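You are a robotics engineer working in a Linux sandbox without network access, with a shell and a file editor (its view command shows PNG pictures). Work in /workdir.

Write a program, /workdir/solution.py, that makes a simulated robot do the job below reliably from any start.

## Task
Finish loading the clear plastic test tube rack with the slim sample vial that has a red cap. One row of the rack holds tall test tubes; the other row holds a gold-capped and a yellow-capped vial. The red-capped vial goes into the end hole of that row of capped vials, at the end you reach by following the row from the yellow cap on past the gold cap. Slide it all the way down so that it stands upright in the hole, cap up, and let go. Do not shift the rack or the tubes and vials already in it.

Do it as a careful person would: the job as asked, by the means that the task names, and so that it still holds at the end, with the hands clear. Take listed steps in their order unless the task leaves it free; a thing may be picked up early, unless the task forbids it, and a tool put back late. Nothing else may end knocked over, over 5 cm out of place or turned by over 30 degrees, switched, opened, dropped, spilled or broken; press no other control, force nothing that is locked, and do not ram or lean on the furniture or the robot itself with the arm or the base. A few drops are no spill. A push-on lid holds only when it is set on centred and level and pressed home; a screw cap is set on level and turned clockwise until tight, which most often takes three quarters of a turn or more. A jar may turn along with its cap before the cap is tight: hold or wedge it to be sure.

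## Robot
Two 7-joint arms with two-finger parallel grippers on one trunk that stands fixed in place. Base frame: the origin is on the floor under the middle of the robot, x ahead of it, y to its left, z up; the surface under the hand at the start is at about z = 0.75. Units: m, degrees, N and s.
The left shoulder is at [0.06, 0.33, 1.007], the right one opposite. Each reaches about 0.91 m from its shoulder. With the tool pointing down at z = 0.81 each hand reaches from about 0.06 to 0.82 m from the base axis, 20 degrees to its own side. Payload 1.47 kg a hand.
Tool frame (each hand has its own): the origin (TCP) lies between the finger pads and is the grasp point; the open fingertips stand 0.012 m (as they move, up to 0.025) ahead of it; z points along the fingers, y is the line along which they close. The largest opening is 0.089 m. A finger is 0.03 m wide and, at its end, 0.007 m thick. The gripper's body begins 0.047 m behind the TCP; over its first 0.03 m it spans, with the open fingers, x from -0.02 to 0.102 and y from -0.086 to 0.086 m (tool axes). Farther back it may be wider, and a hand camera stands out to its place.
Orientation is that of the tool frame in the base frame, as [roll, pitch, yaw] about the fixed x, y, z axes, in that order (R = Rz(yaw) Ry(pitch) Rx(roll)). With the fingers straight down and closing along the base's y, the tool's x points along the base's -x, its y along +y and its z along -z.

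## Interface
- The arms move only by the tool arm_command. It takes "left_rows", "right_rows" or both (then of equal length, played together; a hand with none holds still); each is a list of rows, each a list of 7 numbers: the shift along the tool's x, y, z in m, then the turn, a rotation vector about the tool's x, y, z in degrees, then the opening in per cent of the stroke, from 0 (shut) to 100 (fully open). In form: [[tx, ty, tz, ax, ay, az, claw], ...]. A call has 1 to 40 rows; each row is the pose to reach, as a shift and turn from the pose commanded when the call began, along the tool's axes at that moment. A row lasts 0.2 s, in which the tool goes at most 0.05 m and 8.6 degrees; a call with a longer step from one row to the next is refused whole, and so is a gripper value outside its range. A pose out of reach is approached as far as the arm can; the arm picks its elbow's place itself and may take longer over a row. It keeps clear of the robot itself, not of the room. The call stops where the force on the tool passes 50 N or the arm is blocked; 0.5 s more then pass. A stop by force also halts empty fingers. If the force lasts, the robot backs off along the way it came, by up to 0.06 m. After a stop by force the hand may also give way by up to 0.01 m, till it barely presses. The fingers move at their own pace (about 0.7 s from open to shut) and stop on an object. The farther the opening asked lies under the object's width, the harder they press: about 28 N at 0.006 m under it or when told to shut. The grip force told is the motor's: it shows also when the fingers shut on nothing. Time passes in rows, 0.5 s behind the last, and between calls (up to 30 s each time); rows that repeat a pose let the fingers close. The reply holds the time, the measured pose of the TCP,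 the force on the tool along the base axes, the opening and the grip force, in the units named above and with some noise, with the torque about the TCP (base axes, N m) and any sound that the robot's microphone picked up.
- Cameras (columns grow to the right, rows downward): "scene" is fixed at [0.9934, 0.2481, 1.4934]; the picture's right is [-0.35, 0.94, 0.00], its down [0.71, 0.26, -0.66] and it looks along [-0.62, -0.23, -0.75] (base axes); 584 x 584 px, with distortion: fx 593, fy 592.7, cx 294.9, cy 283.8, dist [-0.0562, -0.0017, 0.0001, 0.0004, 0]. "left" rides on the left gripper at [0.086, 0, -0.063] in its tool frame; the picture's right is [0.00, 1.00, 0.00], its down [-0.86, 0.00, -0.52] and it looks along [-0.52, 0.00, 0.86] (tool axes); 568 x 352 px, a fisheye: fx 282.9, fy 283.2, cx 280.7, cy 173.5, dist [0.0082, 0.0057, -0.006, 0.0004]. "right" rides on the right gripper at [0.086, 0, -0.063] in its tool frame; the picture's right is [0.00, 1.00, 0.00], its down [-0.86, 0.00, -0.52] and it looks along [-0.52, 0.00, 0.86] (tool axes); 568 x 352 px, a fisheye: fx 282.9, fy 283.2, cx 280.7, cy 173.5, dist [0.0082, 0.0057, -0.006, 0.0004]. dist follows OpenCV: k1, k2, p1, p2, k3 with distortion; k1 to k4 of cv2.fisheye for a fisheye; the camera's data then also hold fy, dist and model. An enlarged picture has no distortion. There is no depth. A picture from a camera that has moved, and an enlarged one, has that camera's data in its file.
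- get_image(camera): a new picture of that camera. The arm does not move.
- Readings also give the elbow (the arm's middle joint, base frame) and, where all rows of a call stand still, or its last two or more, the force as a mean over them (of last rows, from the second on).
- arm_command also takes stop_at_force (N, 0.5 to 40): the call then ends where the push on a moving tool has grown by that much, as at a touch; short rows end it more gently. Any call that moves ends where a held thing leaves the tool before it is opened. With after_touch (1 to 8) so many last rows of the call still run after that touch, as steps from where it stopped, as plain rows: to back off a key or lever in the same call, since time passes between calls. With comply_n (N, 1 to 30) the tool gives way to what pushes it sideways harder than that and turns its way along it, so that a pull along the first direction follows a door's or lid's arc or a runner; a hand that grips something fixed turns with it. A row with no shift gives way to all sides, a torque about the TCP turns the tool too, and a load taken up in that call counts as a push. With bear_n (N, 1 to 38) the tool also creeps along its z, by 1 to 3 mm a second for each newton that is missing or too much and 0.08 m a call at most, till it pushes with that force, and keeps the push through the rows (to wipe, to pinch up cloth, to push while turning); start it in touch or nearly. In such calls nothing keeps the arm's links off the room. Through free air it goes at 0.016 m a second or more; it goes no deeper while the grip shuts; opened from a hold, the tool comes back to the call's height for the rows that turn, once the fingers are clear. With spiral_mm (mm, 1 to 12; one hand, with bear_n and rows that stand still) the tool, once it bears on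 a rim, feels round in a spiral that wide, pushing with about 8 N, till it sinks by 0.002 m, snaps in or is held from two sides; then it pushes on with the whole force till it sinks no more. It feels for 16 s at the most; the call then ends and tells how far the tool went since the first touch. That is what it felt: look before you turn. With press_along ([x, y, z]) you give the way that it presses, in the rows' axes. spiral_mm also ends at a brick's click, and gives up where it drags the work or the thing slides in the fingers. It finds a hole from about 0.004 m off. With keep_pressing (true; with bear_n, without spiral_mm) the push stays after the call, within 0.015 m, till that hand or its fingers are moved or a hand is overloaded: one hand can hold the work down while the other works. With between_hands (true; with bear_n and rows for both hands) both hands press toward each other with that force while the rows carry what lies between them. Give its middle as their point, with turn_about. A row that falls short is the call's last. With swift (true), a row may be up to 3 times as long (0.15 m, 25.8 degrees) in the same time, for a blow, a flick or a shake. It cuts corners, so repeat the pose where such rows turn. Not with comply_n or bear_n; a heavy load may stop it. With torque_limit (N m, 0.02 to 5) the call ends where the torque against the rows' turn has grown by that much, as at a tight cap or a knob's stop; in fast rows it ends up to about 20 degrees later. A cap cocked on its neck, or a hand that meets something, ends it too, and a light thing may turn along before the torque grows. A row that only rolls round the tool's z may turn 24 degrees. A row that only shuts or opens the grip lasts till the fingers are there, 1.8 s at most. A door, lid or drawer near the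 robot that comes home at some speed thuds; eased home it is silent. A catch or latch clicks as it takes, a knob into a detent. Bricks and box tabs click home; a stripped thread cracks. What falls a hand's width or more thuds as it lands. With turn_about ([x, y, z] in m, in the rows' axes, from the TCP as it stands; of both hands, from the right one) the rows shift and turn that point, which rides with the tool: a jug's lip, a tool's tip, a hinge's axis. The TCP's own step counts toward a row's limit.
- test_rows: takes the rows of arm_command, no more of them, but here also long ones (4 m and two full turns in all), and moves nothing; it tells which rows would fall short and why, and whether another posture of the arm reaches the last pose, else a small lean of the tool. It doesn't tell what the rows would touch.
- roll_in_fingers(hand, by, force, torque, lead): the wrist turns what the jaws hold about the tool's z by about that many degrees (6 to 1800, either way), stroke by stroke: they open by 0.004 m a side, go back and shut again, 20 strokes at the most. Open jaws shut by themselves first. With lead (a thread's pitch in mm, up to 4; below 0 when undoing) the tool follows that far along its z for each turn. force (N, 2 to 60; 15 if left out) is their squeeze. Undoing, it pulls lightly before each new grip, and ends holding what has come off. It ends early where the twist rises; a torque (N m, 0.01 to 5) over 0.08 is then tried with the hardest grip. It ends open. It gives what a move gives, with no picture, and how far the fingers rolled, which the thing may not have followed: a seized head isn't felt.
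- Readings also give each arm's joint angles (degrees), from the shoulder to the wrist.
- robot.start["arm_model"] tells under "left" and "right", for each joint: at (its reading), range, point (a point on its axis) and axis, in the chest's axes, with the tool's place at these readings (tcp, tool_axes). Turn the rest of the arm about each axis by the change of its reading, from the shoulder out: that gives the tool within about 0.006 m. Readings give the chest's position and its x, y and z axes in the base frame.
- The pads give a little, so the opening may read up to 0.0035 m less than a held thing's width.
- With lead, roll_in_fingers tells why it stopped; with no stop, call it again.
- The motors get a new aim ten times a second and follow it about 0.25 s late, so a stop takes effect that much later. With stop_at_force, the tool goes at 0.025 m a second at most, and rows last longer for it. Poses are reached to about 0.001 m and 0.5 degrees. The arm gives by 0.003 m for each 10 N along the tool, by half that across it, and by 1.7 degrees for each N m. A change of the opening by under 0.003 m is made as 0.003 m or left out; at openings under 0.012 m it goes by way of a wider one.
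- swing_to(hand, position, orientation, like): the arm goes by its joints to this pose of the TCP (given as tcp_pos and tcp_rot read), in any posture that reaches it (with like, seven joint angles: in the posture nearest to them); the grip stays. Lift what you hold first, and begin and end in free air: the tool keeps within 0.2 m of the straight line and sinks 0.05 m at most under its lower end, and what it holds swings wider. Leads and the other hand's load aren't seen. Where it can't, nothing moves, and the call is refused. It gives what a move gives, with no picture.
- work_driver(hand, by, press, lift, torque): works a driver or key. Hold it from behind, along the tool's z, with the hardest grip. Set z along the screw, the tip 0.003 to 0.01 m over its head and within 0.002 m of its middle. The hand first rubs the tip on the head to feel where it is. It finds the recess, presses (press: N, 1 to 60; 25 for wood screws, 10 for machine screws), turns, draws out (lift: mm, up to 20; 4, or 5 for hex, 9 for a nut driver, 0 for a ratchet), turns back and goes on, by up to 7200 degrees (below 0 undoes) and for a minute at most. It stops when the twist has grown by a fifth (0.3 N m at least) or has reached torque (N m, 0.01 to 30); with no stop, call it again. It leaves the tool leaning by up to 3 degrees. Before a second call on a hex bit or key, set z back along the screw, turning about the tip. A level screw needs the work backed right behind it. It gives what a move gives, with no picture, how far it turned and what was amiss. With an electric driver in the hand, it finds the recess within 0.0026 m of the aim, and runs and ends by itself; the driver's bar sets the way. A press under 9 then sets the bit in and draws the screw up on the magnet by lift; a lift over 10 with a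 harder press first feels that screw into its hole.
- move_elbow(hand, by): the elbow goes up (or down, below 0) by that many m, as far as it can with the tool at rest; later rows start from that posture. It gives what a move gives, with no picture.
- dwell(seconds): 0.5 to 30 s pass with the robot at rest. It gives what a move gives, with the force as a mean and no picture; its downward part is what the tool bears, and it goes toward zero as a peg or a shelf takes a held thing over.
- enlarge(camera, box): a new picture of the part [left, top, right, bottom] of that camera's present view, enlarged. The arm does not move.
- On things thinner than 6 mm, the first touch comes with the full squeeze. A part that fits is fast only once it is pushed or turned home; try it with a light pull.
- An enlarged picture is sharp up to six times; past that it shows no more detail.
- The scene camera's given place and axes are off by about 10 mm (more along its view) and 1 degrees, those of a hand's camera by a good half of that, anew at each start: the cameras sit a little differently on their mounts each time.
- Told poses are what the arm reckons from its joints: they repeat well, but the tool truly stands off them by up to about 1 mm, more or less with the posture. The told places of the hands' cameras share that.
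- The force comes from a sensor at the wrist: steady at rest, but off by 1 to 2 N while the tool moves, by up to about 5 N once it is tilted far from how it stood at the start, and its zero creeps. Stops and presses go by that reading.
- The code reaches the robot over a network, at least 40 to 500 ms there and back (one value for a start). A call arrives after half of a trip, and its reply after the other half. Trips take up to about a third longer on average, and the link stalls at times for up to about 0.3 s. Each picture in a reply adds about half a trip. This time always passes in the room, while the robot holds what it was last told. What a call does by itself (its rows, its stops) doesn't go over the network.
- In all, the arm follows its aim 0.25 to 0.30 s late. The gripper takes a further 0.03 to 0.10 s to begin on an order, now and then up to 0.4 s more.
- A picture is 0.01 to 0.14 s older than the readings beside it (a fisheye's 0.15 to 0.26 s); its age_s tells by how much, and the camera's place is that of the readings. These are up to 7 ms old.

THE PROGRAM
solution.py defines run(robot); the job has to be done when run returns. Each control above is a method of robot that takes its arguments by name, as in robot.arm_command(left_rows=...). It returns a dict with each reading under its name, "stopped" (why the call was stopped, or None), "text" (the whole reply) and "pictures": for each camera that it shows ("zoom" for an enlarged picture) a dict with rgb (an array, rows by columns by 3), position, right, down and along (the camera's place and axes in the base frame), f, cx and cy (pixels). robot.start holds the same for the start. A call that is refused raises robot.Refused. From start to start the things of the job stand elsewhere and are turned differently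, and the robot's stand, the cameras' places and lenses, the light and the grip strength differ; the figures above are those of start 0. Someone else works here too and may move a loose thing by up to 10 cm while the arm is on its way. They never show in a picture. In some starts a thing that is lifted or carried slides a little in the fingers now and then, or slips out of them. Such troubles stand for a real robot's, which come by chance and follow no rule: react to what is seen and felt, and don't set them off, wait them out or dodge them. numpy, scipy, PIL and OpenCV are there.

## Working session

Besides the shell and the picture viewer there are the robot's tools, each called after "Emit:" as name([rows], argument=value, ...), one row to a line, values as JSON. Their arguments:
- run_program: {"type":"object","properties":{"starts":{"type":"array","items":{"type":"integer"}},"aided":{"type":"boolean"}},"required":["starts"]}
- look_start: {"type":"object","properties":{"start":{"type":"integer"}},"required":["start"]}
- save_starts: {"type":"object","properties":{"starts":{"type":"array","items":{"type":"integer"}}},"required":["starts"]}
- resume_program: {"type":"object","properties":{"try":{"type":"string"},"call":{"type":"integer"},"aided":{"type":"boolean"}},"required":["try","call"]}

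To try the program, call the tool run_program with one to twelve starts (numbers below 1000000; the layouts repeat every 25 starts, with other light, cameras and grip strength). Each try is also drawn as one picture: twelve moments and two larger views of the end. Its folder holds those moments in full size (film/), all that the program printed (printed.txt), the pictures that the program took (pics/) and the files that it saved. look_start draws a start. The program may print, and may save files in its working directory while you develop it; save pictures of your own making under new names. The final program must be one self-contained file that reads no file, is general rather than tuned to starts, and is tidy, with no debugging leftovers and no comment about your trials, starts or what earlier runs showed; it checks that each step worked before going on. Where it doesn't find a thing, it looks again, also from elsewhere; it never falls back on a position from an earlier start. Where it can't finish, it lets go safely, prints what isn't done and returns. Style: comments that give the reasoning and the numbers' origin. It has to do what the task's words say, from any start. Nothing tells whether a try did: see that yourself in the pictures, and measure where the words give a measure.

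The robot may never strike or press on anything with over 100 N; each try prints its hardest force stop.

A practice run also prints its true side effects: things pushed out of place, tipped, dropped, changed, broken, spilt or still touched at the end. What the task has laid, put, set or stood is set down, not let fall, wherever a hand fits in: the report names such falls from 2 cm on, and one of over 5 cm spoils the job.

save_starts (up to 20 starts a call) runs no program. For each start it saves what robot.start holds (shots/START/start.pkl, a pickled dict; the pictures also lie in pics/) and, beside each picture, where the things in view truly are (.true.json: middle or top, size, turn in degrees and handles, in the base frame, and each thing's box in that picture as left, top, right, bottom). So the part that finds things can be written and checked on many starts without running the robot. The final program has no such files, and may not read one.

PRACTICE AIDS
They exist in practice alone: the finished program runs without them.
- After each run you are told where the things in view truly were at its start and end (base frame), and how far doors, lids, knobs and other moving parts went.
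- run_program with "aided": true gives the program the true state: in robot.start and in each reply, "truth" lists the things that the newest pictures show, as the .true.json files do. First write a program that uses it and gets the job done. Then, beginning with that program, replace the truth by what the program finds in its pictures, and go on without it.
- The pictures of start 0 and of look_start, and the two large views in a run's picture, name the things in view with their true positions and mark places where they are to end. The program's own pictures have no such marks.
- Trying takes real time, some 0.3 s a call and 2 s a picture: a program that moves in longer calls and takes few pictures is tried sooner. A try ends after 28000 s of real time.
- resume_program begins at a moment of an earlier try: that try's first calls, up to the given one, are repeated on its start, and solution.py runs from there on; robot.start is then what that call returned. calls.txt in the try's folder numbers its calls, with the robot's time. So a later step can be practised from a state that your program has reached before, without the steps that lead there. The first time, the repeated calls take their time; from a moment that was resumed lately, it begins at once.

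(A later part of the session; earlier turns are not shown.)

View /workdir/pics/a.png

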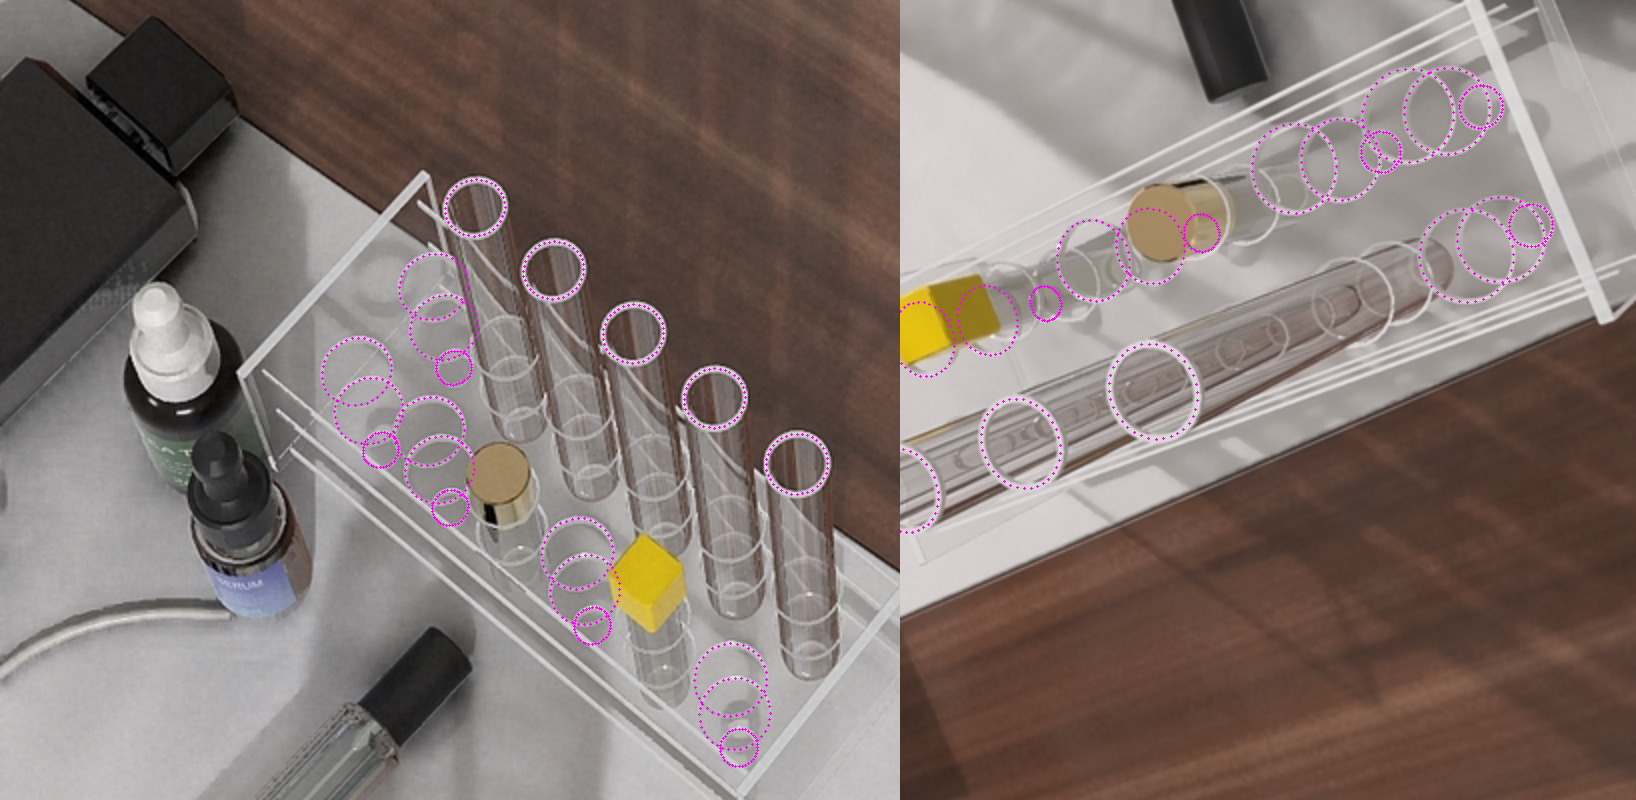

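```bash
cd /workdir && ls && cat base.py && cat solution.py | sed -n '/^def run/,$p' && cat kin.py
```

```text
base.py
geo.py
k2.py
kin.py
mont.py
per.py
pics
runs
shots
solution.py
start0
t1.py
t2.py
truth.py
import pickle, numpy as np, cv2
from scipy.spatial.transform import Rotation as Rot
def ori(az,tilt,roll=0):
    # fingers point along heading az, tilted from straight down; camera on the upper side
    return (Rot.from_euler('z',az,degrees=True)*Rot.from_euler('y',-tilt,degrees=True)*Rot.from_euler('x',180,degrees=True)*Rot.from_euler('z',roll,degrees=True)).as_matrix()
def rpy(R): return Rot.from_matrix(R).as_euler('xyz',degrees=True).tolist()
class Arm:
    def __init__(s,robot,hand='right'):
        s.r=robot; s.h=hand; s.last=robot.start; s.claw=100; s.log=[]; s.cmd=s.pose()
    def pose(s):
        return np.array(s.last[s.h+'_tcp_pos']),Rot.from_euler('xyz',s.last[s.h+'_tcp_rot'],degrees=True).as_matrix()
    def rows(s,P,R,step=0.03,turn=7):
        p,r=s.cmd; d=r.T@(np.array(P)-p); v=Rot.from_matrix(r.T@R).as_rotvec(degrees=True)
        n=int(max(1,np.ceil(np.linalg.norm(d)/step),np.ceil(np.linalg.norm(v)/turn)))
        return [[*(d*i/n).tolist(),*(v*i/n).tolist(),s.claw] for i in range(1,n+1)]
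    def go(s,P,R,step=0.03,**k):
        s.last=s.r.arm_command(**{s.h+'_rows':s.rows(P,R,step)},**k)
        p,r=s.pose(); s.cmd=(np.array(P),R) if not s.last['stopped'] else (p,r)
        print('go',np.round(P,4),'err',np.round((p-P)*1000,1),np.round(Rot.from_matrix(r@R.T).as_rotvec(degrees=True),2),s.last[s.h+'_joint angles'],s.last['stopped'],s.last[s.h+'_force'],s.last[s.h+'_gripper_width'],'t',s.last['t'],s.last['text'].split('1.0]]')[-1][:300])
    def swing(s,P,R,like=None):
        k={} if like is None else dict(like=like)
        s.last=s.r.swing_to(hand=s.h,position=list(map(float,P)),orientation=rpy(R),**k)
        s.cmd=(np.array(P),R); print('swing',np.round(P,3),s.last[s.h+'_joint angles'],s.last['stopped'])
    def grip(s,w):
        s.claw=float(np.clip(w/0.0887*100,0,100))
        s.last=s.r.arm_command(**{s.h+'_rows':[[0,0,0,0,0,0,s.claw]]})
        print('grip',s.last[s.h+'_gripper_width'],s.last[s.h+'_gripper_force'])
    def snap(s,name,cam=None,box=None):
        cam=cam or s.h
        o=s.r.get_image(camera=cam) if box is None else s.r.enlarge(camera=cam,box=[int(b) for b in box])
        if s.h+"_tcp_pos" in o: s.last=o
        o=dict(o); o["pose"]=s.pose()
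        s.log.append((name,dict(o)))
        p=list(o['pictures'].values())[0]
        for t in o.get('truth',[]):
            if 'red-capped' in t['name']:
                pp,rr=s.pose(); print('   ',name,'vial',t['centre'],t['yaw'],t['tilt'],'in tool',np.round(rr.T@(np.array(t['centre'])-pp)*1000,1))
        cv2.imwrite(f'x_{name}.png',p['rgb'][...,::-1])
        return p
def proj(p,X):
    d=np.array(X)-p['position']; x,y,z=d@p['right'],d@p['down'],d@p['along']
    if p.get('model')=='fisheye':
        r=np.hypot(x,y); th=np.arctan2(r,z); k=p['dist']; t=th*(1+k[0]*th**2+k[1]*th**4+k[2]*th**6+k[3]*th**8)
        return np.array([p['cx']+p['f']*t*x/r,p['cy']+p['fy']*t*y/r])
    x,y=x/z,y/z
    if 'dist' in p:
        r2=x*x+y*y; k=p['dist']; g=1+k[0]*r2+k[1]*r2*r2; x,y=x*g,y*g
    return np.array([p['cx']+p['f']*x,p['cy']+p.get('fy',p['f'])*y])
def boxat(p,X,hw,hh=None):
    u=proj(p,X); hh=hh or hw
    return [u[0]-hw,u[1]-hh,u[0]+hw,u[1]+hh]
def run(robot):
    a=Arm(robot)
    try: body(robot,a)
    finally: pickle.dump(a.log,open('log.pkl','wb'))
def body(robot,a):
    T=robot.start['truth']
    H=np.array([t for t in T if 'hole' in t['name']][0]['top']); v=[t for t in T if 'red-capped' in t['name']][0]
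    l=Arm(robot,'left'); l.go([0.36,0.40,1.10],l.cmd[1],step=0.045)
    sc=robot.start['pictures']['scene']
    M=H+[-0.01,0.06,0.12]
    a.snap('s0z','scene',boxat(sc,M,100))
    first=True
    for k,(az,ti,ro) in enumerate([(25,35,60),(40,40,0),(45,35,-60)]):
        R=ori(az,ti,ro); d=R@AX; P=M-d*(1.10-M[2])/-d[2]-R@CAM
        if first: a.swing(P,R,like=[0,45,35,75,-25,35,ro]); first=False
        else: a.go(P,R,step=0.045)
        if k==0: p0=a.snap('c0w')
        a.snap(f'c{k}',box=[284-100,176-100,284+100,176+100])
    C=np.array(v['centre']); C[2]=0.831
    az=(v['yaw']-25+45)%90-45+25
    G=np.array([-0.003,0,0.015])
    R=ori(az,40)
    a.go(C-R@G+[0,0,0.15],R,step=0.045)
    a.grip(0.05)
    for it in range(3):
        a.snap(f'v0_{it}')
        v=[t for t in a.last['truth'] if 'red-capped' in t['name']][0]
        C=np.array(v['centre']); C[2]=0.831;  az=(v['yaw']-25+45)%90-45+25; R=ori(az,40)
        a.go(C-R@G+[0,0,0.05],R)
        p=a.snap(f'v1_{it}')
        v2=[t for t in a.last['truth'] if 'red-capped' in t['name']][0]
        if v2['centre']==v['centre']: break
        a.go(C-R@G+[0,0,0.15],R)
    a.snap('v1z',box=boxat(p,C,47))
    a.go(C-R@G,R,step=0.01)
    B=[281-55,255-55,281+55,255+55]
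    a.snap('v2z',box=B)
    a.grip(0)
    a.snap('v3z',box=B)
    a.go(C-R@G+[0,0,0.04],R,step=0.02)
    a.snap('v4z',box=B)
    R=ori(40,40)
    K=H+[0,0,0.081]
    a.go(K-R@G+[-0.1,-0.085,0.10],R)
    a.snap('v5z',box=B)
    a.go(K-R@G+[0,0,0.10],R,step=0.02)
    a.go(K-R@G+[0,0,0.07],R,step=0.02)
    a.snap('v6z',box=B); a.snap('v6w',box=[281-130,220-130,281+130,220+130])
    if a.last['right_gripper_width']<0.01: a.snap('lost','scene'); return
    a.go(K-R@G+[0,0,0.005],R,step=0.005,stop_at_force=2)
    if not a.last['stopped']: a.go(K-R@G+[0,0,-0.005],R,step=0.001,stop_at_force=2)
    a.snap('v8z',box=B)
    a.grip(0.024)
    p,r=a.pose()
    a.go(p-r[:,2]*0.05+[0,0,0.03],r,step=0.01)
    a.go(p+[0,0,0.13],r)
    a.snap('v9',box=[281-100,220-100,281+100,220+100])
import pickle, numpy as np
from scipy.spatial.transform import Rotation as Rot
from scipy.optimize import least_squares
S=pickle.load(open('/workdir/shots/0/start.pkl','rb'))
def fk(q,hand='right',all_=False):
    m=S['arm_model'][hand]
    R=np.eye(3);t=np.zeros(3);pts=[]
    for i in range(7):
        p=R@np.array(m['point'][i])+t; a=R@np.array(m['axis'][i]); a/=np.linalg.norm(a)
        pts.append(p+[0,0,1.007])
        Q=Rot.from_rotvec(a*np.radians(q[i]-m['at'][i])).as_matrix()
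        R=Q@R; t=Q@(t-p)+p
    P=R@np.array(m['tcp'])+t+[0,0,1.007]; A=R@np.array(m['tool_axes']).T
    return (P,A,pts) if all_ else (P,A)
def ori(az,tilt):
    # fingers point along heading az, tilt from straight down; camera on the lower side
    return (Rot.from_euler('z',az,degrees=True)*Rot.from_euler('y',-tilt,degrees=True)*Rot.from_euler('y',180,degrees=True)).as_matrix()
def ik(P,A,q0=None,hand='right'):
    m=S['arm_model'][hand]
    q0=np.array(m['at'] if q0 is None else q0); rg=np.array(m['range'])
    def r(q):
        p,a=fk(q,hand)
        return np.r_[(p-P)*1000,Rot.from_matrix(a@A.T).as_rotvec()*300,(q-q0)*1e-3]
    s=least_squares(r,q0,bounds=(rg[:,0]+2,rg[:,1]-2))
    return s.x,np.linalg.norm(s.fun[:6])
if __name__=='__main__':
    np.set_printoptions(precision=0,suppress=True,linewidth=150)
    print(np.round(ori(0,0),2),np.round(ori(0,45),2)*100)
    for h in [(0.774,0.09),(0.724,-0.01)]:
      for z in (0.85,0.95):
        for tilt in (30,35,40,45,50):
            for az in (30,45,55,65):
                q,e=ik(np.array([*h,z]),ori(az,tilt))
                print(h,z,tilt,az,round(e,1),q)
```

```bash
cd /workdir && cat per.py && cat t1.py t2.py mont.py truth.py
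```

```text
import cv2
import numpy as np
from scipy import ndimage
from scipy.optimize import least_squares
from scipy.spatial.transform import Rotation

TABLE_Z=0.75
PITCH=0.025
ROW_GAP=0.030
RIM=(0.1565, 0.0069, 0.0012)
PLATES=[(0.059,0.0088,0.0009),(0.032,0.0088,0.0009),(0.007,0.0045,0.0009)]
YELLOW_Z=0.092
UP=np.array([0,0,1.])
def turn(v): return Rotation.from_rotvec(v).as_matrix()

class View:
    def __init__(self, picture):
        self.data=picture
        self.rgb=picture['rgb'].astype(np.float32)
        self.told_place=np.array(picture['position'],float)
        self.told_axes=Rotation.from_matrix(np.column_stack([picture[k] for k in ('right','down','along')])).as_matrix()
        self.focal=np.array([picture['f'],picture.get('fy',picture['f'])])
        self.centre=np.array([picture['cx'],picture['cy']])
        self.correct(np.zeros(6))
    def correct(self,mount):
        self.place=self.told_place+self.told_axes@mount[:3]
        self.axes=self.told_axes@turn(mount[3:])
        return self
    def project(self,points):
        local=(np.asarray(points)-self.place)@self.axes
        flat=local[...,:2]/np.maximum(local[...,2:],1e-6)
        k=self.data.get('dist')
        r=np.maximum(np.linalg.norm(flat,axis=-1,keepdims=True),1e-9)
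        if self.data.get('model')=='fisheye':
            a=np.arctan(r)
            flat=flat/r*a*np.polyval([*k[::-1],1],a*a)
        elif k is not None:
            flat=flat*np.polyval([k[4],k[1],k[0],1],np.minimum(r*r,2))
        return self.centre+self.focal*flat

def sample(img,px):
    return ndimage.map_coordinates(img,[px[...,1],px[...,0]],order=1,cval=np.nan)

def plan_view(view,z,middle,half,cell):
    s=np.arange(-half,half,cell)
    g=np.stack([*np.meshgrid(middle[0]+s,middle[1]+s),np.full((len(s),len(s)),z)],-1)
    px=view.project(g).astype(np.float32)
    return cv2.remap(view.rgb,px[...,0],px[...,1],cv2.INTER_LINEAR),g


def at_height(view,point,z):
    return view.place+(point-view.place)*(z-view.place[2])/(point[2]-view.place[2])

def yellow_spots(view,middle,half,cell=0.001):
    img,g=plan_view(view,TABLE_Z+YELLOW_Z,middle,half,cell)
    r,gr,b=np.moveaxis(img,-1,0)
    mask=(gr>0.72*r)&(gr<1.15*r)&(b<0.4*gr)&(gr>50)
    mask=cv2.morphologyEx(mask.astype(np.uint8),cv2.MORPH_CLOSE,np.ones((3,3)))
    n,lab,st,c=cv2.connectedComponentsWithStats(mask)
    return [g[lab==i].mean(0) for i in range(1,n) if 80e-6<st[i,4]*cell*cell<1200e-6]

def rim_map(view,z,middle,half,cell):
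    img,g=plan_view(view,z,middle,half,cell)
    grey=cv2.GaussianBlur(np.log(img.min(-1)+20),(0,0),0.0004/cell)
    def shifted(a,d):
        return cv2.warpAffine(a,np.float32([[1,0,-d[0]/cell],[0,1,-d[1]/cell]]),a.shape[::-1],borderMode=cv2.BORDER_REPLICATE)
    ring=np.zeros_like(grey)
    for a in np.arange(24)*np.pi/12:
        n=np.array([np.cos(a),np.sin(a)])
        e=np.clip((grey-shifted(grey,0.0015*n))/0.15,-1,1)+np.clip((grey-shifted(grey,-0.0015*n))/0.15,-1,1)
        ring+=shifted(e,RIM[1]*n)/48
    return ring,g

def spot_rack(view,middle,half):
    best=(0,None)
    cell=0.0005
    off=np.arange(-0.005,0.0051,0.001)
    yaw=np.radians(np.arange(0,360,1.5))
    u=np.stack([np.cos(yaw),np.sin(yaw)],-1); v=u[:,::-1]*[-1,1]
    cols=np.arange(-5,6)
    o=np.stack(np.meshgrid(off,off),-1).reshape(-1,2)
    for seen in yellow_spots(view,middle,half):
      for z in TABLE_Z+(view.place[2]-TABLE_Z-RIM[0])*np.linspace(-0.075,0.075,7):
        spot=at_height(view,seen,z+YELLOW_Z)
        ring,g=rim_map(view,z+RIM[0],spot,0.14,cell)
        wide=cv2.dilate(ring,np.ones((3,3)))
        pts=spot[:2]+o[:,None,None]+(ROW_GAP*v)[:,None]+cols[:,None]*PITCH*u[:,None]
        sc=np.nan_to_num(sample(wide,(pts-g[0,0,:2])/cell))
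        tot=np.sort(sc,-1)[...,-5:].mean(-1)
        i,j=np.unravel_index(tot.argmax(),tot.shape)
        if tot[i,j]>best[0]:
            other=np.abs((yaw-yaw[j]+np.pi)%(2*np.pi)-np.pi)>0.3
            best=(tot[i,j],np.array([*(spot[:2]+o[i]),z,yaw[j]]),sc[i,j],tot[:,other].max(),(z-TABLE_Z)*1000)
    return best

def rack_points(rack,local):
    return rack[:3]+local@turn(UP*rack[3]).T

ANG=np.arange(36)*np.pi/18
CIRCLE=np.stack([np.cos(ANG),np.sin(ANG),0*ANG],-1)
def ring_edges(view,rack,rings,reach):
    """rings: rows x,y,z,r,w -> for each sample: ring idx, angle idx, found pixel, normal, strength, px per m"""
    rings=np.asarray(rings)
    local=rings[:,None,:3]+rings[:,None,3:4]*CIRCLE
    world=rack_points(rack,local)
    px=view.project(world)
    t=np.roll(px,-1,1)-np.roll(px,1,1)
    n=t[...,::-1]*[1,-1]/np.linalg.norm(t,axis=-1,keepdims=True)
    scale=view.focal[0]/((world-view.place)@view.axes[:,2])
    step=0.00005
    s=np.arange(-reach,reach+step/2,step)
    grey=np.log(view.rgb.min(-1)+20)
    gy,gx=[ndimage.gaussian_filter(grey,0.8,order=o) for o in ((1,0),(0,1))]
    def slope(d):
        q=px[...,None,:]+n[...,None,:]*(scale[...,None]*(s+d[:,None,None]))[...,None]
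        return np.nan_to_num(sample(gx,q)*n[...,:1]+sample(gy,q)*n[...,1:])
    bar=np.sqrt(np.maximum(slope(-rings[:,4]/2),0)*np.maximum(-slope(rings[:,4]/2),0))
    k=(bar*np.exp(-0.5*(s/reach)**2)).argmax(-1)
    strength=np.take_along_axis(bar,k[...,None],-1)[...,0]
    ok=(k>0)&(k<len(s)-1)&(strength>0.008)
    return ok,local,px+n*(scale*s[k])[...,None],n/scale[...,None],strength
from per import *
import pickle,json,time
np.set_printoptions(precision=1,suppress=True,linewidth=200)
def hole(s): return np.array([t for t in json.load(open(f'shots/{s%25}/pics/000_scene.true.json'))['things'] if 'hole' in t['name']][0]['top'])
def show(s,n,b):
    if b[1] is None: print(s,n,'NONE'); return
    print(s,n,(b[1][:2]-hole(s)[:2]-[0.007,0.1])*1000,round(np.degrees(b[1][3]),1),round(b[0],2),round(b[3],2),(b[2]*10).round().astype(int),int(b[4]))
if __name__=='__main__':
  for s in range(25):
    d=pickle.load(open(f'shots/{s}/start.pkl','rb')); t=time.time()
    show(s,'sc',spot_rack(View(d['pictures']['scene']),[0.6,0],0.45))
  for s in (1,2,9,15,17,22,23,24):
    L=dict(pickle.load(open(f'runs/006_start{s}/log.pkl','rb')))
    for n in('c0','c1','c2'):
        show(s,n,spot_rack(View(L[n]['pictures']['zoom']),hole(s)+[-0.024,0.077,0],0.1))
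from per import *
from t1 import hole,show
import per,pickle
np.set_printoptions(precision=2,suppress=True,linewidth=200)
def mk(g):
    # g: pitch,gap,rimz,rimr,z1,r1,z2,r2,z3,r3
    R=[[c*g[0],g[1],g[2],g[3],0.0012] for c in range(-3,2)]
    for c,row in [(-4,0),(-3,0),(-1,0),(1,0),(-4,1)]:
        for k in range(3): R.append([c*g[0],row*g[1],g[4+2*k],g[5+2*k],0.0009])
    return np.array(R)
g0=np.array([0.025,0.030,0.1565,0.0069,0.059,0.0088,0.032,0.0088,0.007,0.0045])
if __name__=='__main__':
  import sys
  g0=np.array(eval(sys.argv[1]))/1000 if len(sys.argv)>1 else g0
  for s in (1,9,15,22,23):
    L=dict(pickle.load(open(f'runs/006_start{s}/log.pkl','rb')))
    V=[View(L[n]['pictures']['zoom']) for n in('s0z','c0','c1')]
    racks=[]
    for v in V:
        b=spot_rack(v,hole(s)+[-0.024,0.077,0],0.1); racks.append(b[1]); show(s,'',b)
    # per view pose free (rack xyz,yaw + tilt via camera), geometry common; pitch and rim z fixed
    x=np.r_[np.concatenate([np.r_[r,0,0,0] for r in racks]),g0]
    def setv(x,i):
        m=x[7*i+4:7*i+7]; v=V[i].correct(np.r_[0,0,0,m]); return v,x[7*i:7*i+4]
    for it,reach in enumerate((0.002,0.001,0.002,0.0015,0.001,0.0006,0.0005)):
        E=[ring_edges(*setv(x,i),mk(x[-10:]),reach) for i in range(len(V))]
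        if it<2:
            for e in E: e[0][5:]=False
        def res(x):
            R=mk(x[-10:]); loc=R[:,None,:3]+R[:,None,3:4]*CIRCLE; out=[]
            for i,e in enumerate(E):
                v,r=setv(x,i); out.append((((v.project(rack_points(r,loc))-e[2])*e[3]).sum(-1))[e[0]]/0.0001)
                out.append(x[7*i+4:7*i+7]/0.01)
            return np.r_[np.concatenate(out),(x[-10:]-g0)/np.r_[1e-7,.002,1e-7,[.002 if it>=2 else 1e-5]*7]]
        o=least_squares(res,x,loss='cauchy',x_scale=0.001); x=o.x
    print(s,x[-10:]*1000,np.median(np.abs(o.fun)),[e[0].sum() for e in E],np.degrees(x[[3,10,17]]))
    if s==22:
        ims=[]
        for i in range(3):
            v,r=setv(x,i); R=mk(x[-10:]); im=cv2.resize(v.rgb[:568,:568,::-1].astype(np.uint8),None,fx=2,fy=2)
            for p in v.project(rack_points(r,R[:,None,:3]+R[:,None,3:4]*CIRCLE)).reshape(-1,2): cv2.circle(im,tuple(np.round(p*2+.5).astype(int).tolist()),1,(255,0,255),-1)
            ims.append(im)
        cv2.imwrite('pics/a.png',np.hstack([ims[0][200:1000,:900],ims[1][200:1000,400:]]))
import sys
from PIL import Image, ImageDraw
out=sys.argv[1]; cols=int(sys.argv[2]); fs=sys.argv[3:]
ims=[Image.open(f).convert('RGB') for f in fs]
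w=max(i.width for i in ims); h=max(i.height for i in ims)
W=Image.new('RGB',(w*cols,h*((len(ims)+cols-1)//cols)))
for k,i in enumerate(ims):
    ImageDraw.Draw(i).text((3,3),'/'.join(fs[k].split('/')[-2:]),fill=(0,255,0))
    W.paste(i,((k%cols)*w,(k//cols)*h))
W.save(out)
import json,glob,sys
for s in sorted(int(x.split('/')[1]) for x in glob.glob('shots/*')):
    th={}
    allt=[]
    for c in ['scene','left','right']:
        for t in json.load(open(f'shots/{s}/pics/000_{c}.true.json'))['things']:
            key=(t['name'],tuple(t.get('centre',t.get('top'))))
            if key not in th: th[key]=t
    print('== start',s)
    for k,t in sorted(th.items()):
        print('   ',k[0],k[1],t.get('size'),t.get('yaw'),t.get('tilt'),t.get('foot_top_z'))
```

```bash
cd /workdir && d=runs/006_start22 && python3 mont.py pics/a.png 3 $d/x_c0.png $d/x_v1_0.png $d/x_v1z.png $d/x_v2z.png $d/x_v3z.png $d/x_v6w.png && d=runs/006_start15 && python3 mont.py pics/b.png 3 $d/x_s0z.png $d/x_v0_0.png $d/x_v1z.png $d/x_v4z.png $d/x_v6z.png $d/x_v6w.png; nproc; free -g
```

```text
2
               total        used        free      shared  buff/cache   available
Mem:               3           0           3           0           0           3
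Swap:              0           0           0
```

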